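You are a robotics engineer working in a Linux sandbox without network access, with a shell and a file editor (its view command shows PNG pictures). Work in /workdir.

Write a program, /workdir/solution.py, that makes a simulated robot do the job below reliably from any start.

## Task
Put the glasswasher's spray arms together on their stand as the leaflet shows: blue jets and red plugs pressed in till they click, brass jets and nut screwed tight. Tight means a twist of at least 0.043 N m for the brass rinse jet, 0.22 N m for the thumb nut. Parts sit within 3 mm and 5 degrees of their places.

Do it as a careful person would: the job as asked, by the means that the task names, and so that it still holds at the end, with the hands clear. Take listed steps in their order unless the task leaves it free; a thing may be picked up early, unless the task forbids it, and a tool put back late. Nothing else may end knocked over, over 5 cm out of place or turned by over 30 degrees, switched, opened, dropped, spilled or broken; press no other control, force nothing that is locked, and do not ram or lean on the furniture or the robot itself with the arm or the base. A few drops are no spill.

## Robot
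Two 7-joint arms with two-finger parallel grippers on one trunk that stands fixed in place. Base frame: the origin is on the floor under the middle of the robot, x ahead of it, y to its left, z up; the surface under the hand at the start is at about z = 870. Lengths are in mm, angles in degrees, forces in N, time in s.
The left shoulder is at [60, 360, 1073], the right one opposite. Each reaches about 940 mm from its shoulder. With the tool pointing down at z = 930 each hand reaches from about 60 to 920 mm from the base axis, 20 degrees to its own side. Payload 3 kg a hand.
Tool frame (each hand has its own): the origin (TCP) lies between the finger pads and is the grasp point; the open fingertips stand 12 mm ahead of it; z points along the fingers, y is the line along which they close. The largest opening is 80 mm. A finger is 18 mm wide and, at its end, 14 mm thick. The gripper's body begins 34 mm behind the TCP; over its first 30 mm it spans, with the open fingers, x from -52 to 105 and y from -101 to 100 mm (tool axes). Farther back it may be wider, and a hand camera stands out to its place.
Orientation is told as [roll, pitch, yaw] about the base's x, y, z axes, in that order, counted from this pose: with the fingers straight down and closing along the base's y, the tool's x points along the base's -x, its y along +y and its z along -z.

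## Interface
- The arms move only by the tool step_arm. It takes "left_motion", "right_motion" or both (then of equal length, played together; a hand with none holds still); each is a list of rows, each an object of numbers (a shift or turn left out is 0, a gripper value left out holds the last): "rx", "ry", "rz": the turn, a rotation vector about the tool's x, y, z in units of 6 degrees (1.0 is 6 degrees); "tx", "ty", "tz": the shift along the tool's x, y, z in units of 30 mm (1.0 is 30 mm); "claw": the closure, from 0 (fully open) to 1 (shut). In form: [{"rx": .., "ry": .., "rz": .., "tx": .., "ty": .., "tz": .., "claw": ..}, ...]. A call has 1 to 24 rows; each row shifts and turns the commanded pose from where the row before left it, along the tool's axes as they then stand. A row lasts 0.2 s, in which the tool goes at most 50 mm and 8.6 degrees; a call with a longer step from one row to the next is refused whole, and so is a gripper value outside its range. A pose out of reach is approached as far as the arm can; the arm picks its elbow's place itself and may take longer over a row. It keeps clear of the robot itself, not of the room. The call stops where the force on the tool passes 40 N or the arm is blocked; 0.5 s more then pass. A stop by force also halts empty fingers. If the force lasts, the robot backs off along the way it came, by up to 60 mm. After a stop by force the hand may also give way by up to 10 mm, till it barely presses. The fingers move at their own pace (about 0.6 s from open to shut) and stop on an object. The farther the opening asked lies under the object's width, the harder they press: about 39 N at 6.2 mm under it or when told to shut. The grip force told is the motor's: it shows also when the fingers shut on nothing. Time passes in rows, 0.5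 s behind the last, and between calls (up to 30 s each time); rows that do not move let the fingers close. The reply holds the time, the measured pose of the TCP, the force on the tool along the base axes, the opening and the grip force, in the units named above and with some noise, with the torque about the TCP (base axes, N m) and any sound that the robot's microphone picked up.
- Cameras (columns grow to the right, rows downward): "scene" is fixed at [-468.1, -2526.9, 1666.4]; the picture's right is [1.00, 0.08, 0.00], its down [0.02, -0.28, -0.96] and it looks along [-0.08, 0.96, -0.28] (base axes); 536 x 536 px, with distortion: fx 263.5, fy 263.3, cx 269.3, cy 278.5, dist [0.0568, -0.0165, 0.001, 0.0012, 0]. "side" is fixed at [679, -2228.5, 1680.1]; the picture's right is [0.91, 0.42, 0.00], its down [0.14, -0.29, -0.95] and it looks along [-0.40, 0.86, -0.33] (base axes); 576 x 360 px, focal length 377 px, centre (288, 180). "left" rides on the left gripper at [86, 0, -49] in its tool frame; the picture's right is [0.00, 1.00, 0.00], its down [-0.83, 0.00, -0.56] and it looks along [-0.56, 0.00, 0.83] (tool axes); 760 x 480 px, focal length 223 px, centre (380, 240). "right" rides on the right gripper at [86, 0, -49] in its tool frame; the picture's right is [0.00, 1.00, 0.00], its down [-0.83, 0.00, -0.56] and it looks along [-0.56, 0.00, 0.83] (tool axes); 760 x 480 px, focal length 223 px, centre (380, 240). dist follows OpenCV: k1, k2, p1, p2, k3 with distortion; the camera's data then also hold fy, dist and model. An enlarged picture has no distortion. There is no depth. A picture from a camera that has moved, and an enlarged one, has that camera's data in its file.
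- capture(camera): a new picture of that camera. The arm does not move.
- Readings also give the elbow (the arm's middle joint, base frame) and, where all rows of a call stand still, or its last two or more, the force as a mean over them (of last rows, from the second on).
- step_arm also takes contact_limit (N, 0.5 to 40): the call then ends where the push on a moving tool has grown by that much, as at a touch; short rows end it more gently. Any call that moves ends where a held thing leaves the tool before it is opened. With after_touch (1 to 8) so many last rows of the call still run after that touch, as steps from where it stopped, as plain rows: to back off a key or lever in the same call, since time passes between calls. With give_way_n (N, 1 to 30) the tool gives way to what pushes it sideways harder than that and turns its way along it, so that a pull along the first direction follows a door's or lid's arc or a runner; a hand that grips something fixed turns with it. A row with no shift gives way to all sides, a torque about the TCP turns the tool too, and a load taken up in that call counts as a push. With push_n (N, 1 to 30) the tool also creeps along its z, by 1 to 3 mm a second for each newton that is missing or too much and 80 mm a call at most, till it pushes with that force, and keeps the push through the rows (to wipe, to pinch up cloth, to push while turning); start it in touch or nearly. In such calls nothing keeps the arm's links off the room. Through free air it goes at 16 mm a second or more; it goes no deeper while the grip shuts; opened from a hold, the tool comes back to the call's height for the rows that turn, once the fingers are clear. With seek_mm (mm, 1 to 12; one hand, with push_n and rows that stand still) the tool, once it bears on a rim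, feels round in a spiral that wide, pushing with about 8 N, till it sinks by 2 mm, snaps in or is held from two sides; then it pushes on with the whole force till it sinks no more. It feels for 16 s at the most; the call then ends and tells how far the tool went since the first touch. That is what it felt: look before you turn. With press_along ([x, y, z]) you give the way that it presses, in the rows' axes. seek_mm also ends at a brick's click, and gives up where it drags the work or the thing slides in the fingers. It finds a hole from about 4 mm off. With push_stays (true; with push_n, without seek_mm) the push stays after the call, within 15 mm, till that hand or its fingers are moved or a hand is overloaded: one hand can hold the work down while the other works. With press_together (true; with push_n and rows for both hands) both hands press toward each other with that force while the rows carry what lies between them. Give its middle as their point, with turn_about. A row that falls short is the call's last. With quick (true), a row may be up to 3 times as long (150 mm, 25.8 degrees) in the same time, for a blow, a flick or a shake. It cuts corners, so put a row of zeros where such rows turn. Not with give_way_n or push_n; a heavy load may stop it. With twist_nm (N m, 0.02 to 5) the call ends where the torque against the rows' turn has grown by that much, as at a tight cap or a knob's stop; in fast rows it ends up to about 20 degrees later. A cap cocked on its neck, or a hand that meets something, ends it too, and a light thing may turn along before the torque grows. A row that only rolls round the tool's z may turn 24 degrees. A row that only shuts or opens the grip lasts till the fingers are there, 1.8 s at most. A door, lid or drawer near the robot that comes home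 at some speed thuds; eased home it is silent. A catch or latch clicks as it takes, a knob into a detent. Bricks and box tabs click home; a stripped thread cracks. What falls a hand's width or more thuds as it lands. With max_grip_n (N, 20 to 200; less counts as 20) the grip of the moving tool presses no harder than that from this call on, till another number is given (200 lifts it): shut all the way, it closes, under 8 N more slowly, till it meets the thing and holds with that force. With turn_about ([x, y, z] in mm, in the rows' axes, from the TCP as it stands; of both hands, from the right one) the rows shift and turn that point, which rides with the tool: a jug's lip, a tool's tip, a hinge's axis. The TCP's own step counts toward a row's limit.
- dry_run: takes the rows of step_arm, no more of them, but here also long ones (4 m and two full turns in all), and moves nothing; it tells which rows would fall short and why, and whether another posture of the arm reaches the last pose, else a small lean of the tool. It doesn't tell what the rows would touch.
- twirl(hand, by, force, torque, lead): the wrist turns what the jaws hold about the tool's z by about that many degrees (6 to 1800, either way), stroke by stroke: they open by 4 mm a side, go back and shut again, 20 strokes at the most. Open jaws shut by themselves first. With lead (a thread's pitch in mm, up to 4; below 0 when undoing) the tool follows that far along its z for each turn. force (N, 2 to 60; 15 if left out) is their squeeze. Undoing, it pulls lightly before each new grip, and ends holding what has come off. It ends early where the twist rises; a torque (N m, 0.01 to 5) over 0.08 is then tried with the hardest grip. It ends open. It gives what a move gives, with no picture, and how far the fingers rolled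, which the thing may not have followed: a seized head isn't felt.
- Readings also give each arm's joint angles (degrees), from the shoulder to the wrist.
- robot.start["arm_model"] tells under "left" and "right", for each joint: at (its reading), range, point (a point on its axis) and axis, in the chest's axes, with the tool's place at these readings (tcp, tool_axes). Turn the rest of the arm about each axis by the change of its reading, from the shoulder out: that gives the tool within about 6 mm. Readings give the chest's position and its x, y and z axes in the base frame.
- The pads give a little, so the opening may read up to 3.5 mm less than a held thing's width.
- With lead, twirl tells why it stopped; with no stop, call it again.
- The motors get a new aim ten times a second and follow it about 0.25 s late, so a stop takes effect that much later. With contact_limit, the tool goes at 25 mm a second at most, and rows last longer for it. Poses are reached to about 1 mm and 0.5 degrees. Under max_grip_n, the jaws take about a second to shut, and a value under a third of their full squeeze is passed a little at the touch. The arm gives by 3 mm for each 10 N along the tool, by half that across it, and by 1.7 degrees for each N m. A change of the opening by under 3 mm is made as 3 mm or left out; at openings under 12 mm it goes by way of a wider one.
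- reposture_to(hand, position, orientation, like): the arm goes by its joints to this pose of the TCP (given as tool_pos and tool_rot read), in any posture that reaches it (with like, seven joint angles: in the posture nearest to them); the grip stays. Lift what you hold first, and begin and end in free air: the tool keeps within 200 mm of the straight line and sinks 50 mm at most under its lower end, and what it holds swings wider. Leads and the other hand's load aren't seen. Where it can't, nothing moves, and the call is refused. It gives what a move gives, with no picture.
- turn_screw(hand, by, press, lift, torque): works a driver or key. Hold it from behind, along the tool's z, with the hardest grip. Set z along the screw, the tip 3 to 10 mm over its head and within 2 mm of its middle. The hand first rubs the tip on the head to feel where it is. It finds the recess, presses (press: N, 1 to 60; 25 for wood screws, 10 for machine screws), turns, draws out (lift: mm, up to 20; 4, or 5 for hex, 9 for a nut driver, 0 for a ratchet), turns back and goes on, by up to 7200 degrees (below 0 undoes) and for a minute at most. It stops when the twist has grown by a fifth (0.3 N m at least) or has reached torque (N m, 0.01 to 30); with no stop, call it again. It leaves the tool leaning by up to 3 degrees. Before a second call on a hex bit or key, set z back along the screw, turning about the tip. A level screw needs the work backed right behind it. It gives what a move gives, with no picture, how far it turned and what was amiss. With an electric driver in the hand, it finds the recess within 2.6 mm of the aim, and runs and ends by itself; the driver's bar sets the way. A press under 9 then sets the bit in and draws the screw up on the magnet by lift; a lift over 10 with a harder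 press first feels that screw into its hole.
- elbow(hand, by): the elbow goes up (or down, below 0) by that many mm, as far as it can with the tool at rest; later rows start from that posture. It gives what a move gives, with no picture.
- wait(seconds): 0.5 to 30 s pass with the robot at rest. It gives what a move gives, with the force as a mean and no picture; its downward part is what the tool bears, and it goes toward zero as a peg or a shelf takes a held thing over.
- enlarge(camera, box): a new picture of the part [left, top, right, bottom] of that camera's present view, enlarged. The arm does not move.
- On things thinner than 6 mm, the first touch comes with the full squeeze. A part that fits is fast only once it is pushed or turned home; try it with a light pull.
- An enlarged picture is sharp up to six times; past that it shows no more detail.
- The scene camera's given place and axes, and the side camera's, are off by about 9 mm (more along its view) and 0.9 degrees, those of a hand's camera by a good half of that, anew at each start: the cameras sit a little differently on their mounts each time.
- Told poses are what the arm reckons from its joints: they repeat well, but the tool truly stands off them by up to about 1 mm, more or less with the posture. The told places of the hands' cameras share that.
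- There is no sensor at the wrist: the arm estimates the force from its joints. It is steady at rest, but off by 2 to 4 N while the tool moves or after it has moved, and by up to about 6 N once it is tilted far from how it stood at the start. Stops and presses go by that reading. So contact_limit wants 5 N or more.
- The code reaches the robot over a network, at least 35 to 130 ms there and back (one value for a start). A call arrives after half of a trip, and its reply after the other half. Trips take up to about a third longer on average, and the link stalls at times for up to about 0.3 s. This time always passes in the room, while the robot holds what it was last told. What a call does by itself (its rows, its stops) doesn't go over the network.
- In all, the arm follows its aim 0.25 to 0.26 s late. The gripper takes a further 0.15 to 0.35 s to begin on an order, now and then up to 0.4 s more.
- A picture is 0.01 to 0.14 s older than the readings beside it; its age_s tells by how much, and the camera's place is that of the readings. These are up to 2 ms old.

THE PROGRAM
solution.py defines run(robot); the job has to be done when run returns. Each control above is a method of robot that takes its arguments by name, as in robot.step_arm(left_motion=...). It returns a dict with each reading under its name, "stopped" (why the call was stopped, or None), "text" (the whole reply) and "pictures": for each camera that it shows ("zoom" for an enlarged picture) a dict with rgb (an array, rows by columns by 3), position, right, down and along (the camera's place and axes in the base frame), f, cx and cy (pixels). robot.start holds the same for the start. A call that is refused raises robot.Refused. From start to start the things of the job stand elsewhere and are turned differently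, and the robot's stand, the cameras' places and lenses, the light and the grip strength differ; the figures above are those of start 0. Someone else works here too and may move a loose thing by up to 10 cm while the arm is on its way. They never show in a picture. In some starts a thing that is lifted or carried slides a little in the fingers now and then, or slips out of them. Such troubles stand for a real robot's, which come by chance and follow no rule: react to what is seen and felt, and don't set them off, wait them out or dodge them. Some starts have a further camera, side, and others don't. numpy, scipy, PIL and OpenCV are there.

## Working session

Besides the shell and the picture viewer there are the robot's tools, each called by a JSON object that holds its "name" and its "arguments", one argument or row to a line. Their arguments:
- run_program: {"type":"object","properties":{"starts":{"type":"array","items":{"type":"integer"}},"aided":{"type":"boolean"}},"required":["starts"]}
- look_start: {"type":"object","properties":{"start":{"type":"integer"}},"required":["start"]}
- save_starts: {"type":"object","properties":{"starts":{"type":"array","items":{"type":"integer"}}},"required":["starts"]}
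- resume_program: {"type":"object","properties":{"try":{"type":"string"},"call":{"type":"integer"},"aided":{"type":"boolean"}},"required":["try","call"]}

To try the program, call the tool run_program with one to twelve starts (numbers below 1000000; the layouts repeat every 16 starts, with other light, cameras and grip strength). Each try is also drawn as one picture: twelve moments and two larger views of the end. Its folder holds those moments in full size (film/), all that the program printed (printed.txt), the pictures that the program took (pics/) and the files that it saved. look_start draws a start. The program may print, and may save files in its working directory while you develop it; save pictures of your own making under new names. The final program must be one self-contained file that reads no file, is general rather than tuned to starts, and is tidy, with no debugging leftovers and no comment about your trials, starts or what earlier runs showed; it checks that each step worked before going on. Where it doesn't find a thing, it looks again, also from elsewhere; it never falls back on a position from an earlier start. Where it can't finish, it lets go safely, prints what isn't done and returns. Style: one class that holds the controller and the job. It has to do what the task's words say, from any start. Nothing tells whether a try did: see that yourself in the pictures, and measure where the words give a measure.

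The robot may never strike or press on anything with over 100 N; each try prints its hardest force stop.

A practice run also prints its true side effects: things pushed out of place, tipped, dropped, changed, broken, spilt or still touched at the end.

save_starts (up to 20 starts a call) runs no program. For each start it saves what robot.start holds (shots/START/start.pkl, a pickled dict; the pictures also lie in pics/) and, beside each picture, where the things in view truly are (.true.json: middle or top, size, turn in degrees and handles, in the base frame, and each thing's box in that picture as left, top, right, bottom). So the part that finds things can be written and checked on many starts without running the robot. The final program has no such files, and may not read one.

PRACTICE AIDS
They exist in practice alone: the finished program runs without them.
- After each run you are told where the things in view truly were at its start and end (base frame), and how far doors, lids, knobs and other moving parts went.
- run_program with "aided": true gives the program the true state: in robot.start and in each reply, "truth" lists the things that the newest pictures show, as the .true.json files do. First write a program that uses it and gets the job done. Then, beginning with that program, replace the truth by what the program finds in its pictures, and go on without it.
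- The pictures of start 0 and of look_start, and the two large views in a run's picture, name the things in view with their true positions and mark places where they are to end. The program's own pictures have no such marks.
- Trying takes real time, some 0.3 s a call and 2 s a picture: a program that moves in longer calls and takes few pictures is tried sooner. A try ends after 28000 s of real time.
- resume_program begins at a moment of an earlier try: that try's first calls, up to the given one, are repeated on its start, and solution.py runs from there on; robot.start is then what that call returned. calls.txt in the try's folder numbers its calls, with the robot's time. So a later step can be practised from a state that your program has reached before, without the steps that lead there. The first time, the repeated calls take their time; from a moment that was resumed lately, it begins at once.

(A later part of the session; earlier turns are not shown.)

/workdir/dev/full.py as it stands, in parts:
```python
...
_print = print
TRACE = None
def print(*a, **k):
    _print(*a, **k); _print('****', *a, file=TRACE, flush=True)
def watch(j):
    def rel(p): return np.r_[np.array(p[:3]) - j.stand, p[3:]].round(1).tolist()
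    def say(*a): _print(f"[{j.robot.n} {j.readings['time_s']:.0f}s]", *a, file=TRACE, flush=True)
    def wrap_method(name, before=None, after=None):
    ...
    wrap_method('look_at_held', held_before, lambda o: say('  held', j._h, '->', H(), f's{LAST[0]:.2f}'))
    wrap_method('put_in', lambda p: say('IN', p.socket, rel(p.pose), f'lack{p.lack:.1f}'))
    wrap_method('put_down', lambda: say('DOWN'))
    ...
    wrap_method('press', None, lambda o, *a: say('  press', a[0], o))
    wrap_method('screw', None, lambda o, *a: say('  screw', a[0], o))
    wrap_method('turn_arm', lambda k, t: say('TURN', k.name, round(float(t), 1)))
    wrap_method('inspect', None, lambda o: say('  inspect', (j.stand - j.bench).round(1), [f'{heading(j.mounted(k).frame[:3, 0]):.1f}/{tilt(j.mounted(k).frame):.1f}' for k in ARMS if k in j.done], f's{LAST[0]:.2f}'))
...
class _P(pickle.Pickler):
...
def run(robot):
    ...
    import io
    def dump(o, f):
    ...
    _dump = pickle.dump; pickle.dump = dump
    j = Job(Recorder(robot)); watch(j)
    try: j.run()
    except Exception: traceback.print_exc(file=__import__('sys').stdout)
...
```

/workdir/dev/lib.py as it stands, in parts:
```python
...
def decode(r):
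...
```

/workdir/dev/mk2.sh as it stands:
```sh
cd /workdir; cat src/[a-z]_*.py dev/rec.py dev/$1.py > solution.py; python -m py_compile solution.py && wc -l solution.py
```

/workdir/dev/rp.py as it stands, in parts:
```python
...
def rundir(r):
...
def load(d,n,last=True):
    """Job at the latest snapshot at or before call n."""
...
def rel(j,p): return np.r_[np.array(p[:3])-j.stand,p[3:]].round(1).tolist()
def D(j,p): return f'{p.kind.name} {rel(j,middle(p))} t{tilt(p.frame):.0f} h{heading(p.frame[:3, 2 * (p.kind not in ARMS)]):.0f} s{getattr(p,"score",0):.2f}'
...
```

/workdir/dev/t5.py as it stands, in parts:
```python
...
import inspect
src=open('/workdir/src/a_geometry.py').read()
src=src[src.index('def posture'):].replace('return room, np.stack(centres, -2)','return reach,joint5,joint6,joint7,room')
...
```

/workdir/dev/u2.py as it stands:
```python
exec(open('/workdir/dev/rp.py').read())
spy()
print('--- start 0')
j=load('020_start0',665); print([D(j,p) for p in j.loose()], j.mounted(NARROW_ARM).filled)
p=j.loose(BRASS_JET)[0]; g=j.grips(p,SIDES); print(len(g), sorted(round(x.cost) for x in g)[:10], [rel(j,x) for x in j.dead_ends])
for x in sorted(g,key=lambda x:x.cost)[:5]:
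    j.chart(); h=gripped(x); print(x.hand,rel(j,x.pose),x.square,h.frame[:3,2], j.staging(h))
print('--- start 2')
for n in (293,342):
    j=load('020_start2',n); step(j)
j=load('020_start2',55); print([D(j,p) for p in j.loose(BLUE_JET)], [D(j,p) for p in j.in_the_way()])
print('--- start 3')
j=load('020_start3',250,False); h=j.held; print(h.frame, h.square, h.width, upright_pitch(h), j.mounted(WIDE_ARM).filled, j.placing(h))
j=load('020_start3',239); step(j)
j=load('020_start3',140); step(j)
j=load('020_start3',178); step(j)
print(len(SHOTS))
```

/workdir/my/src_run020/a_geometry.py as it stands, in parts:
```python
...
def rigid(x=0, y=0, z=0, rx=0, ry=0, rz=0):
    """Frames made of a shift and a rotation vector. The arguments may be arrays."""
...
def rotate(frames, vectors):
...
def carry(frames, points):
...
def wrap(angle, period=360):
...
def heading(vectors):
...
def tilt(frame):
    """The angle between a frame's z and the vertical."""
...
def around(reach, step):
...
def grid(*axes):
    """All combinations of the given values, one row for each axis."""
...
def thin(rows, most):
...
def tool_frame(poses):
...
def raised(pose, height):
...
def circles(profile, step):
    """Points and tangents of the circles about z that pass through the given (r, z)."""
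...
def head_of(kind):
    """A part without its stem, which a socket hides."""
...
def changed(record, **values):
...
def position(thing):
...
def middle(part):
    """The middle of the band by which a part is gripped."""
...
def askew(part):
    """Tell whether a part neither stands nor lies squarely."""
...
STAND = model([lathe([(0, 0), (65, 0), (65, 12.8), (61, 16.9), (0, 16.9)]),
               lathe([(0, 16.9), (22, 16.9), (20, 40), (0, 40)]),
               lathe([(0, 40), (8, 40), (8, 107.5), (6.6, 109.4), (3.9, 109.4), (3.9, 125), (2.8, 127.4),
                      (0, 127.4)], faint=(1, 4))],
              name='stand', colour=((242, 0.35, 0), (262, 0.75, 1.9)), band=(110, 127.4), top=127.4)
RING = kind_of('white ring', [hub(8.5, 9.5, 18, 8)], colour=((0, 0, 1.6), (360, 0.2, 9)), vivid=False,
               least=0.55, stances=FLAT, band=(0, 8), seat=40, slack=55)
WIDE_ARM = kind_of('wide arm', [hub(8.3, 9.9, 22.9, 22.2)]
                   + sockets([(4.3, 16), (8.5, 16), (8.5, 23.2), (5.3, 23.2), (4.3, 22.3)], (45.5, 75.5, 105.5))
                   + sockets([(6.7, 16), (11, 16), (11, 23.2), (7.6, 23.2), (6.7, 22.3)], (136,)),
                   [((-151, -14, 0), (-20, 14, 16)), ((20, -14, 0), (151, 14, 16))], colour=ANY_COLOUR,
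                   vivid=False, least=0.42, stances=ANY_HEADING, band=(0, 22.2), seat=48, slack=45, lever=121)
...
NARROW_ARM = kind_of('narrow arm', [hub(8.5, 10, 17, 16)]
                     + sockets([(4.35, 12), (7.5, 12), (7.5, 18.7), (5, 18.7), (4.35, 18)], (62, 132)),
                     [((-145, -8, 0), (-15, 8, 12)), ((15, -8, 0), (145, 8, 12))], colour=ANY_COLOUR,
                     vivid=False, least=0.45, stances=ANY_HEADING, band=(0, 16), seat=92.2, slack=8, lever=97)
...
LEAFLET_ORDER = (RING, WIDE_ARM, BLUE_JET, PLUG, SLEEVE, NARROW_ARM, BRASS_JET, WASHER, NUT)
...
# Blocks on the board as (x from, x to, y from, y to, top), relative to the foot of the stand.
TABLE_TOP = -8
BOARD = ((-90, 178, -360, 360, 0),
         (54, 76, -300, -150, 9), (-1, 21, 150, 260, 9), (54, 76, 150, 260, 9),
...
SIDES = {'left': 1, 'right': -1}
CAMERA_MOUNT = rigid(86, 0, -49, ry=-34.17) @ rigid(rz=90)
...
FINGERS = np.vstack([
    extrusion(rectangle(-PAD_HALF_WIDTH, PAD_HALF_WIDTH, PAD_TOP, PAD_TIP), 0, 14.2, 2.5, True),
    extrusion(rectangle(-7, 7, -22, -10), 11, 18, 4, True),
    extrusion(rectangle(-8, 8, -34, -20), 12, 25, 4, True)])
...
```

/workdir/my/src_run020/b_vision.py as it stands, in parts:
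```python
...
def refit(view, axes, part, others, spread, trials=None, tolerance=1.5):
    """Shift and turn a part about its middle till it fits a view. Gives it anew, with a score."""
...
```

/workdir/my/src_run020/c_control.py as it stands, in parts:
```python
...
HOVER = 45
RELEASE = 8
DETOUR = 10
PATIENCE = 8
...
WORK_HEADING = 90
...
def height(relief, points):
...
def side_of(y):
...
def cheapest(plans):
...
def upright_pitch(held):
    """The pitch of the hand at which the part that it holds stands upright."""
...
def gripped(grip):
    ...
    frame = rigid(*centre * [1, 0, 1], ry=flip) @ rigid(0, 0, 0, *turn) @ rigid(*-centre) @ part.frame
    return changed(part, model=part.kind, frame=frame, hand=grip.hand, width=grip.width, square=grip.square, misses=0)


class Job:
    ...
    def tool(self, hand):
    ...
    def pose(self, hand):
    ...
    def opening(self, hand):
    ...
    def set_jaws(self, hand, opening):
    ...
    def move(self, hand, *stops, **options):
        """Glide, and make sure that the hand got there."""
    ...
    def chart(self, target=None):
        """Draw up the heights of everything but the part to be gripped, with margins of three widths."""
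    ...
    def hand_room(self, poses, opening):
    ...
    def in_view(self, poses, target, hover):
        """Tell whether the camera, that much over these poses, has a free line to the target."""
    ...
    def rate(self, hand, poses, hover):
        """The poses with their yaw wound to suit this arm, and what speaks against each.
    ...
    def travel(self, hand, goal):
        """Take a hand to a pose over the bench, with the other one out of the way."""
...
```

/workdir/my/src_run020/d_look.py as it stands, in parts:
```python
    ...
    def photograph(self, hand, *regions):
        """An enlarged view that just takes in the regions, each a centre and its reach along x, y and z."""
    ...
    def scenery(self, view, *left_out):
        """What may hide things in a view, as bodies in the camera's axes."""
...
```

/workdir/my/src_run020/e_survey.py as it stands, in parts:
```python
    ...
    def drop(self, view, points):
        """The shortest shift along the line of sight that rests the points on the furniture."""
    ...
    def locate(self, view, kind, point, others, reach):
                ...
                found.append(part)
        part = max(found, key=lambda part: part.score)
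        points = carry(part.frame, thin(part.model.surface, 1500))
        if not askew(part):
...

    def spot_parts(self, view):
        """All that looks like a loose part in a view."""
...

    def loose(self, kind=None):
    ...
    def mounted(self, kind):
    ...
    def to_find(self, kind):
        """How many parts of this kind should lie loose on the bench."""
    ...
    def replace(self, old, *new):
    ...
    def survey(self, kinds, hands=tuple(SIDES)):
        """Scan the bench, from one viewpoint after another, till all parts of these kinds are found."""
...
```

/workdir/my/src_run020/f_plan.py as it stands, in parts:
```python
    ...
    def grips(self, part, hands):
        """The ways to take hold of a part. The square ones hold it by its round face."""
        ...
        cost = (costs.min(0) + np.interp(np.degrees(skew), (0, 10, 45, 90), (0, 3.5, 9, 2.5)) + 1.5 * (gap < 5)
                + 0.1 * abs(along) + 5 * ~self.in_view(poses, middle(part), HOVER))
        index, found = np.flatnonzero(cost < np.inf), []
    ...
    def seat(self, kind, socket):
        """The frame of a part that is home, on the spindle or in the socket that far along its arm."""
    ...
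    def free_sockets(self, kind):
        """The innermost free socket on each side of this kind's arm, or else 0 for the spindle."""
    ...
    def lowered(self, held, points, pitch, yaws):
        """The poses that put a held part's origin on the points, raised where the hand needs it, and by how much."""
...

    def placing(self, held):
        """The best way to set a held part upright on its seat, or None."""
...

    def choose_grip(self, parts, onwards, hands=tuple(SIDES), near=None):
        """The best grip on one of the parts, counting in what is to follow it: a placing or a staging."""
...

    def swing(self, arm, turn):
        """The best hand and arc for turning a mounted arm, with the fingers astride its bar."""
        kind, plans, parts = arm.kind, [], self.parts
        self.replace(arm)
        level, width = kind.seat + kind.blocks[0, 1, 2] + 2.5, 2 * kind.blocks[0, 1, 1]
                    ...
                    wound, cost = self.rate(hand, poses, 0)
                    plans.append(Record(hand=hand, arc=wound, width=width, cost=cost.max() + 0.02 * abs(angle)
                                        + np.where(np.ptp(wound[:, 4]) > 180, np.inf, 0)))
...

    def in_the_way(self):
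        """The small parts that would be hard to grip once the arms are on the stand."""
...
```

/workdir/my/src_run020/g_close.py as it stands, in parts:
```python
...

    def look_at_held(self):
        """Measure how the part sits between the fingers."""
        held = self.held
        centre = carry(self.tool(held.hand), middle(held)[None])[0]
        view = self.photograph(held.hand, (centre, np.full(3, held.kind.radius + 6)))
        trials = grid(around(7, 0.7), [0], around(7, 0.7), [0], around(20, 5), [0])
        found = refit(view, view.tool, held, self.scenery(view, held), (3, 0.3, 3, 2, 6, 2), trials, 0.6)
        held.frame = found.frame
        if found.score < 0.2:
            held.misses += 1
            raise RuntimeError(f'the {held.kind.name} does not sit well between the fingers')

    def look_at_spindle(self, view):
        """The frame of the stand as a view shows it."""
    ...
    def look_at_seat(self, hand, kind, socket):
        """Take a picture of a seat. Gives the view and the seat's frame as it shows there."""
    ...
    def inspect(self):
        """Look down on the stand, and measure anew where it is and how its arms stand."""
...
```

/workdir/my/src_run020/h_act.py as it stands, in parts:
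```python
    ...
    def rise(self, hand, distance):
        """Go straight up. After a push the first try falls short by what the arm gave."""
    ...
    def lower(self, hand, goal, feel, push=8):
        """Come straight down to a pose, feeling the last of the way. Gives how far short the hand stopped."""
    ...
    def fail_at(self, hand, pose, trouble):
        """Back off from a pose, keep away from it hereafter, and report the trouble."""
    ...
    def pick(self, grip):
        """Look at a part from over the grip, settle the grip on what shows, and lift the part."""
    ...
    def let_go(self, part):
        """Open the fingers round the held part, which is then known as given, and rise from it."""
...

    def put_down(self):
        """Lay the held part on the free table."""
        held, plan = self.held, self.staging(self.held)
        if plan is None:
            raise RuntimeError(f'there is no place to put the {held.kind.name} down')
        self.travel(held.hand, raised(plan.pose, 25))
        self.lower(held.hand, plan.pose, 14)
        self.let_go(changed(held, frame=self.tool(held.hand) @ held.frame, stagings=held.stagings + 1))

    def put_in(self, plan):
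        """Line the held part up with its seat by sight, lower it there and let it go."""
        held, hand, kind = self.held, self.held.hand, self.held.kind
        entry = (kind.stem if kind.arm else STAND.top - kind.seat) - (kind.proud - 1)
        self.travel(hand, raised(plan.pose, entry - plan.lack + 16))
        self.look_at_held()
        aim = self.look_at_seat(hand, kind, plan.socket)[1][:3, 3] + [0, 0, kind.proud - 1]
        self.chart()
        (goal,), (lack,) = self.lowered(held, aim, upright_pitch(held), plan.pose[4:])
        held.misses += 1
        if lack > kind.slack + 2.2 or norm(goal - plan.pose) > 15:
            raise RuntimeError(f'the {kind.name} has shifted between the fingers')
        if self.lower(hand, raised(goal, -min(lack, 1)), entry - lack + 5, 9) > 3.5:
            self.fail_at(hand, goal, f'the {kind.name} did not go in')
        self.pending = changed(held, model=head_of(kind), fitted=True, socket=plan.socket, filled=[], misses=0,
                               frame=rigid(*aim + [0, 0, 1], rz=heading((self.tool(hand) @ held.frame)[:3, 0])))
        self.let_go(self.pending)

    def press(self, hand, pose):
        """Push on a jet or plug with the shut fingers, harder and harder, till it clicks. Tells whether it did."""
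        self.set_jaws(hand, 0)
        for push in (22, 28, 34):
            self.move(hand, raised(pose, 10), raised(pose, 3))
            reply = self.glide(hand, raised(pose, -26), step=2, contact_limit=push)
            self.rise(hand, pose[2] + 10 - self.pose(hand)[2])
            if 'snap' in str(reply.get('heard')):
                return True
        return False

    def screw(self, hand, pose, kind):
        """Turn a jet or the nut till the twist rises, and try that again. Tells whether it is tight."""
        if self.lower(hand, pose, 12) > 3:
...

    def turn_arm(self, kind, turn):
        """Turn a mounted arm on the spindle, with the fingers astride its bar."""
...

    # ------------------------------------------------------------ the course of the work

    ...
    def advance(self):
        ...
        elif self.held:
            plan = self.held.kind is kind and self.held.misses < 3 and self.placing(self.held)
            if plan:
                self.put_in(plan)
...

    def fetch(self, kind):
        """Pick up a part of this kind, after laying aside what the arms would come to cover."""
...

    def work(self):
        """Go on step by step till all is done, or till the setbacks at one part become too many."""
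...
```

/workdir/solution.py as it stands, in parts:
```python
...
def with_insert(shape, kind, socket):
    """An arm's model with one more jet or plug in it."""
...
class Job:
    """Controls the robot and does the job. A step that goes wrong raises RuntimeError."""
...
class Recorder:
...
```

```bash
cd /workdir; python - <<'E'
def sub(f,a,b,n=1):
    s=open(f).read(); assert s.count(a)>=1,(f,a); open(f,'w').write(s.replace(a,b) if n==0 else s.replace(a,b,n))
def between(f,a,b,new):
    s=open(f).read(); i=s.index(a); k=s.index(b,i) if b else len(s); open(f,'w').write(s[:i]+new+s[k:])
import inspect
open('dev/ed.py','w').write('''def sub(f,a,b,n=1):
    f='/workdir/src/'+f if '/' not in f else f
    s=open(f).read(); assert s.count(a)>=1,(f,a); open(f,'w').write(s.replace(a,b) if n==0 else s.replace(a,b,n))
def between(f,a,b,new):
    f='/workdir/src/'+f if '/' not in f else f
    s=open(f).read(); i=s.index(a); k=s.index(b,i) if b else len(s); open(f,'w').write(s[:i]+new+s[k:])
''')
exec(open('dev/ed.py').read())
# ---- survey: resting height
between('e_survey.py',"        part = max(found, key=lambda part: part.score)\n","    def spot_parts",'''        return self.settle(view, max(found, key=lambda part: part.score))

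    def settle(self, view, part):
        """Shift a part along the line of sight till it hangs in a holder by its head, or else rests on the bench."""
        for shape in (head_of(part.kind), part.kind)[int(tilt(part.frame) > 5):]:
            points = carry(part.frame, thin(shape.surface, 1500))
            if not askew(part):
                points = np.array([[*middle(part)[:2], points[:, 2].min()]])
            frame = rigid(*self.drop(view, points)) @ part.frame
            if abs(frame[2, 3] - self.bench[2] - HOLDER_TOP) < 1.5:
                break
        return changed(part, model=shape, frame=frame)

''')
sub('a_geometry.py',"TABLE_TOP = -8\n","TABLE_TOP, HOLDER_TOP = -8, 9\n")
between('a_geometry.py',"BOARD = (","PINS =",'''HOLDERS = ((54, 76, -300, -150), (-1, 21, 150, 260), (54, 76, 150, 260), (-5, 25, 285, 315), (50, 80, 285, 315),
           (-6, 16, -136, -114), (-3, 13, -258, -242))
BOARD = ((-90, 178, -360, 360, 0), *((*holder, HOLDER_TOP) for holder in HOLDERS))
''')
# ---- planning
sub('f_plan.py',"""                + 0.1 * abs(along) + 5 * ~self.in_view(poses, middle(part), HOVER))""","""                + 0.1 * abs(along) + np.where(self.in_view(poses, middle(part), HOVER), 0, np.inf))""")
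between('f_plan.py',"    def placing(","    def choose_grip",'''    def placing(self, held, leeway=0):
        """The best way to set a held part upright on its seat, or None."""
        kind, pitch, slack, found = held.kind, upright_pitch(held), held.kind.slack + leeway, []
        stance = tool_frame([0, 0, 0, pitch, 0])
        overhang = carry(stance, position(held)[None])[0, 2] - carry(stance, FINGERS[:, :3])[:, 2].min()
        if abs(pitch) > 60 or not held.square or overhang > kind.proud + slack:
            return None
        turns = np.arange(0, 360, 10)
        yaws = turns + WORK_HEADING - heading((stance @ held.frame)[:3, 0])
        for socket in self.free_sockets(kind):
            poses, lack = self.lowered(held, self.seat(kind, socket)[:3, 3] + [0, 0, kind.proud - 1], pitch, yaws)
            poses, cost = self.rate(held.hand, poses, HOVER)
            cost += np.where(lack < slack + 1, 3 * lack / (slack + 1), np.inf) + 0.25 * max(-40 - pitch, 0)
            if kind.arm:
                cost += 0.02 * abs(socket) + 0.3 * np.maximum(12 - self.hand_room(poses, held.width), 0)
            elif kind in ARMS:
                cost += 0.4 * abs(wrap(turns, 180))
            found.append(Record(pose=poses[cost.argmin()], lack=lack[cost.argmin()], socket=socket, cost=cost.min()))
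        return cheapest(found)

    def staging(self, held):
        """The best way to put a held part down on the free table, ready for a better grip, or None."""
        upright, by_ends = upright_pitch(held), abs(held.frame[1, 2]) > 0.7
        lying = int(by_ends or held.kind.stem > 0 or not -28 < upright < 58)
        level = 0 if by_ends else wrap(upright + 72, 180) + 18 if lying else upright
        pitch = np.clip(level, -20, 55) if lying else level
        table, surface = self.bench[2] + TABLE_TOP, thin(held.kind.surface, 200)
        stance, settled = (tool_frame([0, 0, 0, angle, 0]) @ held.frame for angle in (pitch, level))
        x, y, yaws = grid((-165, -220, -275), around(280, 70), np.arange(0, 360, 15))
        points = np.c_[self.bench[0] + x, self.bench[1] + y, np.full(len(x), table - rotate(stance, surface)[:, 2].min())]
        needed = np.vstack([rotate(stance, surface), circles([(25, 0), (50, 0)], 20)[:, :3]])
        free = height(self.map.wide, points[:, None] + rotate(rigid(rz=yaws), needed)).max(1) < table + 1
        poses, lack = self.lowered(held, points, pitch, yaws)
        poses, cost = self.rate(held.hand, poses, HOVER)
        cost += np.where(free & (lack < 12), np.maximum(lack - 3, 0), np.inf) + 0.2 * abs(pitch - level) - 0.01 * x
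        regrips = np.c_[points[:, :2], np.full((len(x), 2), (table + 16, 45 * lying)),
                        yaws + heading(settled[:3, 2 * lying])]
        takers = {side_of(self.seat(held.kind, socket)[1, 3] - self.stand[1] * bool(socket))
                  for socket in self.free_sockets(held.kind)}
        cost += np.min([self.rate(hand, regrips, HOVER)[1] for hand in takers], 0)
        cost += 10 * (self.hand_room(regrips, held.width) < 0)
        best = cost.argmin()
        frame = rigid(rz=yaws[best]) @ settled
        frame[:3, 3] = *points[best, :2], table - rotate(frame, surface)[:, 2].min()
        return cheapest([Record(pose=poses[best], frame=frame, cost=cost[best])])

''')
sub('f_plan.py',"plans.append(Record(hand=hand, arc=wound, width=width,","plans.append(Record(arm=arm, hand=hand, arc=wound, width=width,")
between('f_plan.py',"    def in_the_way",None,'''    def hindrance(self, part, turn):
        """What the best grip on a loose part will cost when its time comes, with the arms about at this heading."""
        earlier, parts = LEAFLET_ORDER[:LEAFLET_ORDER.index(part.kind)], self.parts
        self.parts = [other for other in parts if other.kind not in earlier] + [
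            Record(model=kind, frame=rigid(*self.stand + [0, 0, kind.seat + 14], rz=turn + drift))
            for kind in ARMS if kind in earlier for drift in (-4, 4)]
        cost = min((grip.cost for grip in self.grips(part, SIDES)), default=np.inf)
        self.parts = parts
        self.chart()
        return cost

    def in_the_way(self):
        """The small parts that are hard to grip with the arms on the stand, at their heading for the work."""
        return [part for part in self.loose() if part.kind not in (RING, *ARMS)
                and middle(part)[0] > self.stand[0] - 120 and self.hindrance(part, WORK_HEADING) > 10]
''')
# ---- close looks
between('g_close.py',"    def look_at_held","    def look_at_spindle",'''    def look_at_held(self):
        """Measure how the part sits between the fingers. Tells whether it could be made out."""
        held = self.held
        centre = carry(self.tool(held.hand), middle(held)[None])[0]
        view = self.photograph(held.hand, (centre, np.full(3, held.kind.radius + 6)))
        trials = grid(around(7, 0.7), [0], around(7, 0.7), [0], around(20, 5), [0])
        found = refit(view, view.tool, held, self.scenery(view, held), (3, 0.3, 3, 2, 6, 2), trials, 0.6)
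        if found.score > 0.25:
            held.frame = found.frame
        return found.score > 0.25

''')
# ---- acting
between('h_act.py',"    def put_down","    def press",'''    def put_down(self):
        """Lay the held part on the free table."""
        self.look_at_held()
        held, plan = self.held, self.staging(self.held)
        if plan is None:
            raise RuntimeError(f'there is no place to put the {held.kind.name} down')
        held.socket = None
        self.travel(held.hand, raised(plan.pose, 25))
        self.lower(held.hand, plan.pose, 14)
        self.let_go(changed(held, frame=plan.frame, stagings=held.stagings + 1))

    def put_in(self, plan):
        """Line the held part up with its seat by sight, lower it there and let it go."""
        held, hand, kind = self.held, self.held.hand, self.held.kind
        held.socket, held.misses = plan.socket, held.misses + 1
        entry = (kind.stem if kind.arm else STAND.top - kind.seat) - (kind.proud - 1)
        hover = raised(plan.pose, entry - plan.lack + 16)
        eye = (tool_frame(hover) @ CAMERA_MOUNT)[2, 3] - self.seat(kind, plan.socket)[2, 3]
        self.travel(hand, raised(hover, max(EYE_HEIGHT - eye, 0)))
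        aim = self.look_at_seat(hand, kind, plan.socket)[1][:3, 3] + [0, 0, kind.proud - 1]
        self.chart()
        if eye < EYE_HEIGHT - 10:
            self.move(hand, hover)
        if not self.look_at_held():
            raise RuntimeError(f'the {kind.name} does not sit well between the fingers')
        (goal,), (lack,) = self.lowered(held, aim, upright_pitch(held), plan.pose[4:])
        if lack > kind.slack + 2.6 or norm(goal - plan.pose) > 15:
            raise RuntimeError(f'the {kind.name} has shifted between the fingers')
        if self.lower(hand, raised(goal, -min(lack, 1)), entry - lack + 5, 9) > 3.5:
            self.fail_at(hand, goal, f'the {kind.name} did not go in')
        self.pending = self.as_placed(held, 0)
        self.let_go(self.pending)

    def as_placed(self, held, misses):
        """The record of a held part once it has been let go over its seat."""
        turn = heading((self.tool(held.hand) @ held.frame)[:3, 0])
        frame = rigid(*self.seat(held.kind, held.socket)[:3, 3] + [0, 0, held.kind.proud], rz=turn)
        return changed(held, model=head_of(held.kind), frame=frame, fitted=True, filled=[], misses=misses)

''')
between('h_act.py',"    def turn_arm","    # ------------------------------------------------------------ the course",'''    def turn_arm(self, plan):
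        """Turn a mounted arm on the spindle, with the fingers astride its bar."""
        arm, hand = plan.arm, plan.hand
        self.set_jaws(hand, plan.width + 10)
        self.travel(hand, raised(plan.arc[0], 30))
        if self.lower(hand, plan.arc[0], 24) > 3:
            self.fail_at(hand, plan.arc[0], f'the fingers met the {arm.kind.name}')
        self.set_jaws(hand, plan.width + 1)
        self.move(hand, *plan.arc[1:], contact_limit=12)
        self.set_jaws(hand, plan.width + 10)
        arm.frame = rigid(*position(arm), rz=heading(arm.frame[:3, 0]) + plan.arc[-1, 4] - plan.arc[0, 4])
        self.chart()
        self.rise(hand, HOVER)

    def turn_to(self, kind, goal):
        """The shortest turn that brings an arm to a heading; none if it is not on the stand yet."""
        return wrap(goal - heading(self.mounted(kind).frame[:3, 0]), 180) if kind in self.done else 0

    def arrange(self, wide, narrow, tolerance):
        """Turn the mounted arms to these headings. The wide one can be reached only while they cross."""
        for _ in range(12):
            self.inspect()
            turn = self.turn_to(WIDE_ARM, wide)
            if abs(turn) > tolerance:
                step = np.clip(turn, -50, 50)
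                plan = self.swing(WIDE_ARM, step) or self.swing(
                    NARROW_ARM, self.turn_to(NARROW_ARM, wide - turn + step / 2 + 90))
            elif abs(self.turn_to(NARROW_ARM, narrow)) > tolerance:
                plan = self.swing(NARROW_ARM, self.turn_to(NARROW_ARM, narrow))
            else:
                return
            if plan is None:
                raise RuntimeError('the arms cannot be turned')
            self.turn_arm(plan)
        raise RuntimeError('the arms do not stay as they are turned')

''')
sub('f_plan.py','''    def swing(self, arm, turn):
        """The best hand and arc for turning a mounted arm, with the fingers astride its bar."""
        kind, plans, parts = arm.kind, [], self.parts
''','''    def swing(self, kind, turn):
        """The best hand and arc for turning a mounted arm, with the fingers astride its bar, or None."""
        if kind not in self.done:
            return None
        arm, plans, parts = self.mounted(kind), [], self.parts
''')
sub('h_act.py',"""            plan = self.held.kind is kind and self.held.misses < 3 and self.placing(self.held)
""","""            plan = (self.held.kind is kind and self.held.misses < 3 and not self.turned_away(kind)
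                    and self.placing(self.held, 1.2))
""")
between('h_act.py',"    def fetch","    def work",'''    def turned_away(self, kind):
        return kind.arm is not None and abs(self.turn_to(kind.arm, WORK_HEADING)) > 15

    def fetch(self, kind):
        """Pick up a part of this kind. What the arms are about to cover is laid aside first."""
        if kind is WIDE_ARM or self.turned_away(kind):
            grip = self.choose_grip(self.in_the_way(), [self.staging])
            if grip:
                return self.pick(grip)
            if kind.arm:
                self.arrange(WORK_HEADING, WORK_HEADING, 6)
        grip = self.choose_grip(self.loose(kind), [self.placing, self.staging])
        if grip:
            return self.pick(grip)
        if WIDE_ARM in self.done:
            self.uncover(kind)
        raise RuntimeError(f'no {kind.name} was to be ' + ('reached' if self.loose(kind) else 'seen'))

    def uncover(self, kind):
        """Turn the arms away from a part that has come to lie under them, or from where it may lie hidden."""
        turns = [turn for turn in WORK_HEADING + np.array([45, -45, 90, 25, -25, 0])
                 if abs(self.turn_to(WIDE_ARM, turn)) > 12]
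        turn = min(turns, key=lambda turn: min((self.hindrance(part, turn) for part in self.loose(kind)), default=0)
                   + 0.03 * abs(turn - WORK_HEADING))
        self.arrange(turn, turn, 6)

    def recover(self):
        """After a setback, see what is still in the jaws or in its place, and look for what is not."""
        if self.held and self.opening(self.held.hand) < self.held.width - 6:
            lost, self.held = self.held, None
            if lost.socket is not None:
                self.pending = self.as_placed(lost, 2)
                self.replace(None, self.pending)
        if self.pending and self.pending.misses > 2:
            self.replace(self.pending)
            self.pending = None
        if self.held or not self.calibrated:
            return
        hands = sorted(SIDES, key=lambda hand: norm(self.pose(hand)[:3] - self.stand))
        self.inspect()
        missing = [kind for kind in LEAFLET_ORDER if len(self.loose(kind)) < self.to_find(kind)]
        if missing:
            self.survey(missing, hands)

''')
sub('c_control.py',"square=grip.square, misses=0)","square=grip.square,\n                   socket=None, misses=0)")
sub('c_control.py',"RELEASE = 8\n","EYE_HEIGHT = 60\nRELEASE = 8\n")
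E
grep -n "def rate" -A16 src/c_control.py | head -5; export OMP_NUM_THREADS=1; cd dev; (python sim.py 0 2 4 6 8 10 12 14 > ../my/o1.txt 2>&1 &) ; timeout 570 python sim.py 1 3 5 7 9 11 13 15 > ../my/o2.txt 2>&1; cat ../my/o1.txt ../my/o2.txt
```

```text
206:    def rate(self, hand, poses, hover):
207-        """The poses with their yaw wound to suit this arm, and what speaks against each.
208-
209-        That is little room for the arm, there or that much higher, reaching across, or an earlier failure.
210-        """
0 [705.  25.] 102s whR0+3 pre-brR*13+5 pre-brR*/14+6 wiL1+3 blR9+3 blL*0+3 blL6+6 blL*/3+4 blL6+7 blL*2+5 blL7+5 blL*4+6 blR7+5 blL*/6+4 blR7+9 reL2+3 reL3+4 grR0+2 naR2+1 brR6+3 brL6+3 brR6+5 brR*1+4 brL6+6 waR0+2 thR1+2
2 [656. -25.] 77s whR0+3 pre-blL*1+4 wiL0+3 blR7+5 blR8+4 blL*0+3 blL6+8 blR*/4+3 blL7+8 blR*/6+4 blR7+6 blL*/8+3 blL6+7 reL1+3 reL3+5 grR1+2 naR1+0 brR0+1 brL11+3 brR*1+4 brL6+4 brR*4+3 brR7+7 waR0+1 thR0+0
4 [705. -25.] 124s whR1+3 pre-blL*/3+3 pre-blR*5+4 pre-blL*/6+4 pre-brR*/7+4 wiL1+3 blR6+6 blL7+5 blL*1+3 blL6+7 blL*1+3 blL6+7 blR6+8 blL*0+4 blR7+5 reL1+3 reL4+5 grR1+1 naR2+1 brR6+3 brR7+3 brR7+6 brR*6+5 brL6+4 waR0+3 thR0+0
6 [605. 124.] 88s whL0+3 pre-blL*1+3 pre-brL*2+5 wiL1+3 blL1+1 blL*0+3 blL6+6 blL*1+3 blL6+7 blL6+9 blL*/3+4 blR7+8 blR*/7+4 blR7+5 reL1+3 reL1+3 grR0+2 naR0+1 brR6+3 brL8+3 brL5+10 brR*/6+4 brR5+4 waR0+3 thR0+1
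8 [ 706. -126.] 87s whR0+3 pre-brR*/18+4 wiL6+4 blL*0+3 blR8+4 blL*0+3 blR8+4 blL*/3+4 blL7+7 blL*/3+4 blL7+6 blR*/4+4 blR7+6 blR*8+4 blL7+6 reL1+3 reR12+4 grR1+2 naR1+1 brR5+4 brR9+3 brR*/7+3 brL7+7 brR*/7+4 brR5+6 waR0+3 thR2+0
10 [705. -74.] 79s whR0+3 pre-blL*/3+5 wiL3+3 blR7+5 blL8+4 blL7+6 blL*0+3 blL6+9 blL*1+5 blR7+8 blL*6+5 blR7+9 reL1+3 reL3+9 grR0+1 naR2+1 brR0+2 brR*0+3 brR5+4 brR*/3+3 brR6+4 brR*/4+5 brL7+4 waR0+3 thR0+0
1 [656. -75.] 91s whR0+3 pre-blL*0+4 pre-blL*0+5 wiL1+3 blR7+4 blL7+5 blL8+4 blR7+7 blL*1+3 blL7+5 blL*/8+3 blR7+5 reL1+3 reL4+6 grR1+1 naR1+0 brR5+8 brR*/3+3 brL5+3 brR*/3+4 brR7+7 brR*/5+4 brL6+4 waR0+1 thR0+0
3 [705. -75.] 105s whR0+3 pre-blL*1+4 pre-blL*5+8 wiL3+3 blR7+4 blR6+7 blL7+7 blL*0+3 blR8+6 blL6+8 blL*/3+4 blL6+7 reL1+3 reL*1+9 reR4+9 grR1+2 naR3+1 brR0+2 brR*1+3 brR5+4 brR*1+4 brR5+4 brR*1+4 brL5+4 waR0+1 thR1+1
5 [704.  26.] 123s whR0+3 pre-blL*1+3 pre-blL*0+5 pre-blL*0+5 pre-brL*/11+4 wiL1+3 blL8+4 blL6+7 blL*0+3 blL6+7 blL*1+5 blR7+8 blR6+12 blL*/3+5 blR8+6 reL1+3 reL1+7 grR0+2 naR2+1 brL5+3 brR6+4 brL9+4 brR*/5+4 brR5+5 waR0+2 thR0+0
7 [ 655. -125.] 81s whR0+3 pre-blR*/5+4 wiL1+4 blL7+5 blR7+5 blL*1+3 blL7+5 blL*1+3 blL7+5 blL*/4+3 blR7+7 blR*/4+4 blR6+9 reL1+3 reR4+4 grR1+1 naR1+0 brR0+2 brR12+3 brR*1+4 brL5+4 brR*2+11 brR5+4 waR0+3 thR0+0
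9 [605. -26.] 84s whR0+3 pre-blL*/7+4 wiL0+3 blL*0+3 blL6+7 blL10+4 blL*1+3 blL6+7 blR7+8 blL*2+4 blR7+6 blR*/5+4 blR6+7 reL2+3 reL2+4 grR3+2 naR1+0 brR5+3 brR10+3 brR*0+3 brR7+7 brR*7+4 brL5+4 waR0+1 thR1+0
```

```bash
cd /workdir; python - <<'E'
exec(open('dev/ed.py').read())
sub('dev/full.py',"""wrap_method('turn_arm', lambda k, t: say('TURN', k.name, round(float(t), 1)))""","""wrap_method('turn_arm', lambda p: say('TURN', p.arm.kind.name, p.hand, rel(p.arc[0]), '->', rel(p.arc[-1])))
    wrap_method('uncover', lambda k: say('UNCOVER', k.name, [D(p) for p in j.loose(k)]))
    wrap_method('in_the_way', None, lambda o: say('in the way', [D(p) for p in o]))""")
sub('dev/full.py',"""    j = Job(Recorder(robot)); watch(j)
""","""    rec = Recorder(robot)
    if RESUME:
        import base64, zlib
        class U(pickle.Unpickler):
            def persistent_load(s, name): return next(k for k in LEAFLET_ORDER if k.name == name)
        start, readings, state = U(io.BytesIO(zlib.decompress(base64.b64decode(RESUME)))).load()
        for p in start['pictures'].values(): p['rgb'] = np.full((480, 760, 3), 100, np.uint8)
        rec.start = start; j = Job(rec); vars(j).update(state); j.readings.update(readings); j.readings.update(robot.start)
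        for p in j.parts:
            if p.fitted and p.kind in ARMS:
                p.model = p.kind
                for s in p.filled: p.model = with_insert(p.model, next(k for k in LEAFLET_ORDER if k.arm is p.kind and abs(s) in k.radii), s)
        j.chart(); exec(TWEAK)
    else: j = Job(rec)
    watch(j)
""")
sub('dev/full.py',"TRACE = None\n","TRACE = None\nRESUME = None\nTWEAK = ''\n")
open('dev/mkres.py','w').write('''exec(open('/workdir/dev/rp.py').read())
import io,base64,zlib,os
d,n=sys.argv[1],int(sys.argv[2]); j=load(d,n); print('resume at call',j.robot.n,rundir(d))
st={k:v for k,v in vars(j).items() if k in 'yaws mounts whites bench stand leaflet calibrated finished parts held pending done dead_ends phantoms'.split()}
for p in [*j.parts,j.held]:
    if p is None: continue
    if not hasattr(p,'socket'): p.socket=None
    if p.fitted and p.kind in ARMS: p.model=p.kind
start=dict(j.robot.start); start['pictures']={c:{k:v for k,v in p.items() if k!='rgb'} for c,p in start['pictures'].items()}
class P(pickle.Pickler):
    def persistent_id(s,o): return next((k.name for k in LEAFLET_ORDER if k is o),None) if isinstance(o,Record) else None
b=io.BytesIO(); P(b).dump((start,{k:v for k,v in j.readings.items() if k!='pictures'},st))
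os.system('sh /workdir/dev/mk2.sh full')
open('/workdir/solution.py','a').write('\\nRESUME = %r\\nTWEAK = %r\\n'%(base64.b64encode(zlib.compress(b.getvalue())).decode(), sys.argv[3] if len(sys.argv)>3 else ''))
''')
E
export OMP_NUM_THREADS=1; python dev/mkres.py 020_start0 665; ls -la solution.py; sed -n '660,670p' runs/020_start0/calls.txt | cut -c1-150; cat my/o1.txt my/o2.txt | grep -E "^(11|12|13|14|15) "
```

```text
1787 solution.py
resume at call 665 /workdir/runs/020_start0
-rw-r--r-- 1 agent agent 100674 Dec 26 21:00 solution.py
660 1380.4 s twirl
661 1392.2 s twirl
662 1393.2 s step_arm
663 1393.3 s dry_run
664 1398.1 s step_arm
665 1398.5 s enlarge
666 1399.6 s dry_run
667 1401.8 s step_arm
668 1401.9 s enlarge
669 1403.3 s dry_run
670 1404.9 s step_arm
```

```bash
cd /workdir; sh dev/mk2.sh full
```

```text
1787 solution.py
```

{"name": "run_program", "arguments": {
  "starts": [4,5,6,7]
}}

```text
start 4: the program ran to its end; ended at 1744 s after 739 calls; force stops 0; side effects: none; picture: runs/021_start4/film.png
truly, at the start (base frame, mm): thrust ring middle [710.0, -150.0, 891.0], turned -90.0 degrees; wide wash arm middle [840.0, 155.0, 889.0], turned -90.0 degrees; spacer sleeve middle [710.0, -215.0, 889.0], turned -90.0 degrees; narrow rinse arm middle [840.0, -205.0, 887.0], turned -90.0 degrees; spindle washer middle [710.0, -275.0, 888.0], turned -90.0 degrees; push-in jet middle [621.0, 165.0, 885.0], turned 105.0 degrees; push-in jet middle [650.0, 188.0, 886.0], turned 157.0 degrees; push-in jet middle [724.0, 68.0, 885.0], turned -111.0 degrees; push-in jet middle [685.0, 173.0, 885.0], turned 143.0 degrees; push-in jet middle [714.0, 332.0, 885.0], turned 137.0 degrees; push-in jet middle [791.0, 68.0, 885.0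], turned 139.0 degrees; flush plug middle [715.0, 275.0, 889.0], turned -90.0 degrees; flush plug middle [770.0, 275.0, 889.0], turned -90.0 degrees; brass rinse jet middle [781.0, -161.0, 886.0], turned 24.0 degrees; brass rinse jet middle [908.0, -188.0, 877.0], turned -13.0 degrees; brass rinse jet middle [665.0, -254.0, 885.0], turned 0.0 degrees
truly, at the end (base frame, mm): thrust ring middle [705.0, -25.0, 922.0], turned -83.0 degrees; wide wash arm middle [705.0, -24.0, 937.0], turned -90.0 degrees; spacer sleeve middle [705.0, -24.0, 959.0], turned -120.0 degrees; narrow rinse arm middle [705.0, -24.0, 979.0], turned -179.0 degrees; spindle washer middle [704.0, -24.0, 989.0], turned -67.0 degrees; push-in jet middle [704.0, -130.0, 953.0], turned -81.0 degrees; push-in jet middle [705.0, 82.0, 953.0], turned 156.0 degrees; push-in jet middle [705.0, 22.0, 953.0], turned 81.0 degrees; push-in jet middle [704.0, -70.0, 953.0], turned 126.0 degrees; push-in jet middle [705.0, 52.0, 953.0], turned 110.0 degrees; push-in jet middle [704.0, -100.0, 953.0], turned -135.0 degrees; flush plug middle [705.0, 113.0, 951.0], turned -108.0 degrees; flush plug middle [704.0, -161.0, 951.0], turned -102.0 degrees; brass rinse jet middle [837.0, -22.0, 993.0], turned 90.0 degrees; brass rinse jet middle [643.0, -26.0, 993.0], turned -58.0 degrees; brass rinse jet middle [767.0, -23.0, 993.0], turned 141.0 degrees
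Setback: the blue jet is not where it was.
The spray arms are assembled.
time 1743.7 real 2595 calls 739

start 5: the program ran to its end; ended at 2538 s after 1193 calls; force stops 0; side effects: none; picture: runs/021_start5/film.png
truly, at the start (base frame, mm): thrust ring middle [710.0, -100.0, 891.0], turned -90.0 degrees; wide wash arm middle [840.0, 205.0, 889.0], turned -90.0 degrees; spacer sleeve middle [710.0, -165.0, 889.0], turned -90.0 degrees; narrow rinse arm middle [846.0, -180.0, 887.0], turned -94.0 degrees; spindle washer middle [710.0, -225.0, 888.0], turned -90.0 degrees; push-in jet middle [668.0, 215.0, 885.0], turned 62.0 degrees; push-in jet middle [659.0, 164.0, 885.0], turned -99.0 degrees; push-in jet middle [794.0, 123.0, 885.0], turned 57.0 degrees; push-in jet middle [649.0, 280.0, 885.0], turned -169.0 degrees; push-in jet middle [673.0, 127.0, 885.0], turned -88.0 degrees; push-in jet middle [753.0, 114.0, 885.0], turned 81.0 degrees; flush plug middle [715.0, 325.0, 889.0], turned -90.0 degrees; flush plug middle [770.0, 325.0, 889.0], turned -90.0 degrees; brass rinse jet middle [797.0, -195.0, 885.0], turned 114.0 degrees; brass rinse jet middle [841.0, 25.0, 885.0], turned 52.0 degrees; brass rinse jet middle [641.0, -177.0, 885.0], turned 172.0 degrees
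truly, at the end (base frame, mm): thrust ring middle [705.0, 25.0, 922.0], turned -88.0 degrees; wide wash arm middle [705.0, 24.0, 937.0], turned -89.0 degrees; spacer sleeve middle [705.0, 25.0, 959.0], turned -119.0 degrees; narrow rinse arm middle [705.0, 24.0, 979.0], turned 179.0 degrees; spindle washer middle [704.0, 24.0, 989.0], turned -59.0 degrees; push-in jet middle [707.0, -52.0, 953.0], turned -51.0 degrees; push-in jet middle [704.0, 100.0, 953.0], turned 157.0 degrees; push-in jet middle [706.0, -22.0, 953.0], turned -33.0 degrees; push-in jet middle [704.0, 130.0, 953.0], turned 89.0 degrees; push-in jet middle [707.0, -82.0, 953.0], turned -58.0 degrees; push-in jet middle [705.0, 70.0, 953.0], turned 156.0 degrees; flush plug middle [708.0, -113.0, 951.0], turned -122.0 degrees; flush plug middle [703.0, 161.0, 951.0], turned -108.0 degrees; brass rinse jet middle [573.0, 26.0, 993.0], turned -116.0 degrees; brass rinse jet middle [767.0, 23.0, 993.0], turned 51.0 degrees; brass rinse jet middle [643.0, 25.0, 993.0], turned 60.0 degrees
Setback: the blue jet has shifted between the fingers.
Setback: the blue jet has shifted between the fingers.
Setback: the brass jet does not show in its place.
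Setback: the brass jet does not show in its place.
Setback: the brass jet does not show in its place.
Setback: the fingers met something beside the brass jet.
Setback: the brass jet does not show in its place.
Setback: the brass jet does not show in its place.
Setback: the brass jet does not show in its place.
Setback: the brass jet lies otherwise than it seemed.
Setback: no brass jet was to be reached.
Setback: the left hand did not get through: stopped in row 4 (left hand): the held thing left the tool; the commanded pose is now the measured one.
Setback: the brass jet has shifted between the fingers.
Setback: the brass jet does not show in its place.
Setback: the right hand did not get through: stopped in row 11 (right hand): the held thing left the tool; the commanded pose is now the measured one.
Setback: the thumb nut does not show in its place.
Setback: the thumb nut lies otherwise than it seemed.
Setback: no thumb nut was to be reached.
The spray arms are assembled.
time 2537.8 real 3617 calls 1193

start 6: the program ran to its end; ended at 1580 s after 696 calls; force stops 0; side effects: none; picture: runs/021_start6/film.png
truly, at the start (base frame, mm): thrust ring middle [610.0, 0.0, 891.0], turned -90.0 degrees; wide wash arm middle [740.0, 305.0, 889.0], turned -90.0 degrees; spacer sleeve middle [617.0, -71.0, 889.0], turned -163.0 degrees; narrow rinse arm middle [740.0, -55.0, 887.0], turned -90.0 degrees; spindle washer middle [610.0, -125.0, 888.0], turned -90.0 degrees; push-in jet middle [556.0, 398.0, 885.0], turned -178.0 degrees; push-in jet middle [520.0, 263.0, 886.0], turned 84.0 degrees; push-in jet middle [695.0, 208.0, 885.0], turned -174.0 degrees; push-in jet middle [563.0, 228.0, 885.0], turned -169.0 degrees; push-in jet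 middle [551.0, 280.0, 885.0], turned 155.0 degrees; push-in jet middle [670.0, 290.0, 891.0], turned -90.0 degrees; flush plug middle [615.0, 425.0, 889.0], turned -90.0 degrees; flush plug middle [670.0, 425.0, 889.0], turned -90.0 degrees; brass rinse jet middle [650.0, -3.0, 885.0], turned -152.0 degrees; brass rinse jet middle [811.0, -72.0, 877.0], turned 59.0 degrees; brass rinse jet middle [648.0, -129.0, 885.0], turned 102.0 degrees
truly, at the end (base frame, mm): thrust ring middle [606.0, 124.0, 922.0], turned -83.0 degrees; wide wash arm middle [606.0, 124.0, 937.0], turned -91.0 degrees; spacer sleeve middle [605.0, 125.0, 959.0], turned -149.0 degrees; narrow rinse arm middle [605.0, 125.0, 979.0], turned -1.0 degrees; spindle washer middle [606.0, 124.0, 989.0], turned -50.0 degrees; push-in jet middle [606.0, 170.0, 953.0], turned 132.0 degrees; push-in jet middle [606.0, 200.0, 953.0], turned 99.0 degrees; push-in jet middle [605.0, 48.0, 953.0], turned -84.0 degrees; push-in jet middle [604.0, 18.0, 953.0], turned -90.0 degrees; push-in jet middle [607.0, 230.0, 953.0], turned -104.0 degrees; push-in jet middle [605.0, 78.0, 953.0], turned -130.0 degrees; flush plug middle [604.0, -13.0, 951.0], turned 146.0 degrees; flush plug middle [607.0, 261.0, 951.0], turned 178.0 degrees; brass rinse jet middle [667.0, 124.0, 993.0], turned -171.0 degrees; brass rinse jet middle [473.0, 127.0, 993.0], turned -166.0 degrees; brass rinse jet middle [543.0, 126.0, 994.0], turned 27.0 degrees
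Setback: the blue jet does not show in its place.
Setback: the blue jet does not show in its place.
Setback: the blue jet does not show in its place.
The spray arms are assembled.
time 1579.6 real 2370 calls 696

start 7: the program ran to its end; ended at 2543 s after 1100 calls; force stops 0; side effects: none; picture: runs/021_start7/film.png
truly, at the start (base frame, mm): thrust ring middle [660.0, -250.0, 891.0], turned -90.0 degrees; wide wash arm middle [803.0, 78.0, 889.0], turned -88.0 degrees; spacer sleeve middle [733.0, -236.0, 889.0], turned 0.0 degrees; narrow rinse arm middle [790.0, -305.0, 887.0], turned -90.0 degrees; spindle washer middle [660.0, -375.0, 888.0], turned -90.0 degrees; push-in jet middle [600.0, 128.0, 886.0], turned 166.0 degrees; push-in jet middle [600.0, -20.0, 885.0], turned -173.0 degrees; push-in jet middle [744.0, -27.0, 886.0], turned -20.0 degrees; push-in jet middle [675.0, 230.0, 885.0], turned -28.0 degrees; push-in jet middle [610.0, 176.0, 885.0], turned 172.0 degrees; push-in jet middle [659.0, 11.0, 886.0], turned -135.0 degrees; flush plug middle [665.0, 175.0, 889.0], turned -90.0 degrees; flush plug middle [720.0, 175.0, 889.0], turned -90.0 degrees; brass rinse jet middle [870.0, -303.0, 877.0], turned 179.0 degrees; brass rinse jet middle [690.0, -313.0, 887.0], turned -180.0 degrees; brass rinse jet middle [592.0, -305.0, 885.0], turned 57.0 degrees
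truly, at the end (base frame, mm): thrust ring middle [655.0, -124.0, 922.0], turned -72.0 degrees; wide wash arm middle [655.0, -125.0, 937.0], turned -65.0 degrees; spacer sleeve middle [733.0, -236.0, 889.0], turned 0.0 degrees; narrow rinse arm middle [790.0, -305.0, 887.0], turned -90.0 degrees; spindle washer middle [660.0, -375.0, 888.0], turned -90.0 degrees; push-in jet middle [623.0, -56.0, 953.0], turned -167.0 degrees; push-in jet middle [687.0, -194.0, 953.0], turned -40.0 degrees; push-in jet middle [610.0, -29.0, 953.0], turned -160.0 degrees; push-in jet middle [675.0, 230.0, 885.0], turned -28.0 degrees; push-in jet middle [635.0, -83.0, 953.0], turned -166.0 degrees; push-in jet middle [674.0, -166.0, 953.0], turned 178.0 degrees; flush plug middle [665.0, 175.0, 889.0], turned -90.0 degrees; flush plug middle [720.0, 175.0, 889.0], turned -90.0 degrees; brass rinse jet middle [870.0, -303.0, 877.0], turned 179.0 degrees; brass rinse jet middle [690.0, -313.0, 887.0], turned -180.0 degrees; brass rinse jet middle [592.0, -305.0, 885.0], turned 57.0 degrees
Setback: the blue jet is not where it was.
Setback: the blue jet is not where it was.
Setback: the blue jet is not where it was.
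Setback: no blue jet was to be seen.
Setback: the blue jet is not where it was.
Setback: no blue jet was to be seen.
Setback: no blue jet was to be seen.
Setback: the blue jet is not where it was.
Setback: no blue jet was to be seen.
Setback: the blue jet is not where it was.
Setback: no blue jet was to be seen.
Not done: 1 x blue jet, 2 x red plug, 1 x green sleeve, 1 x narrow arm, 4 x brass jet, 1 x washer, 1 x thumb nut, setting the arms crosswise.
time 2543.2 real 3841 calls 1100
```

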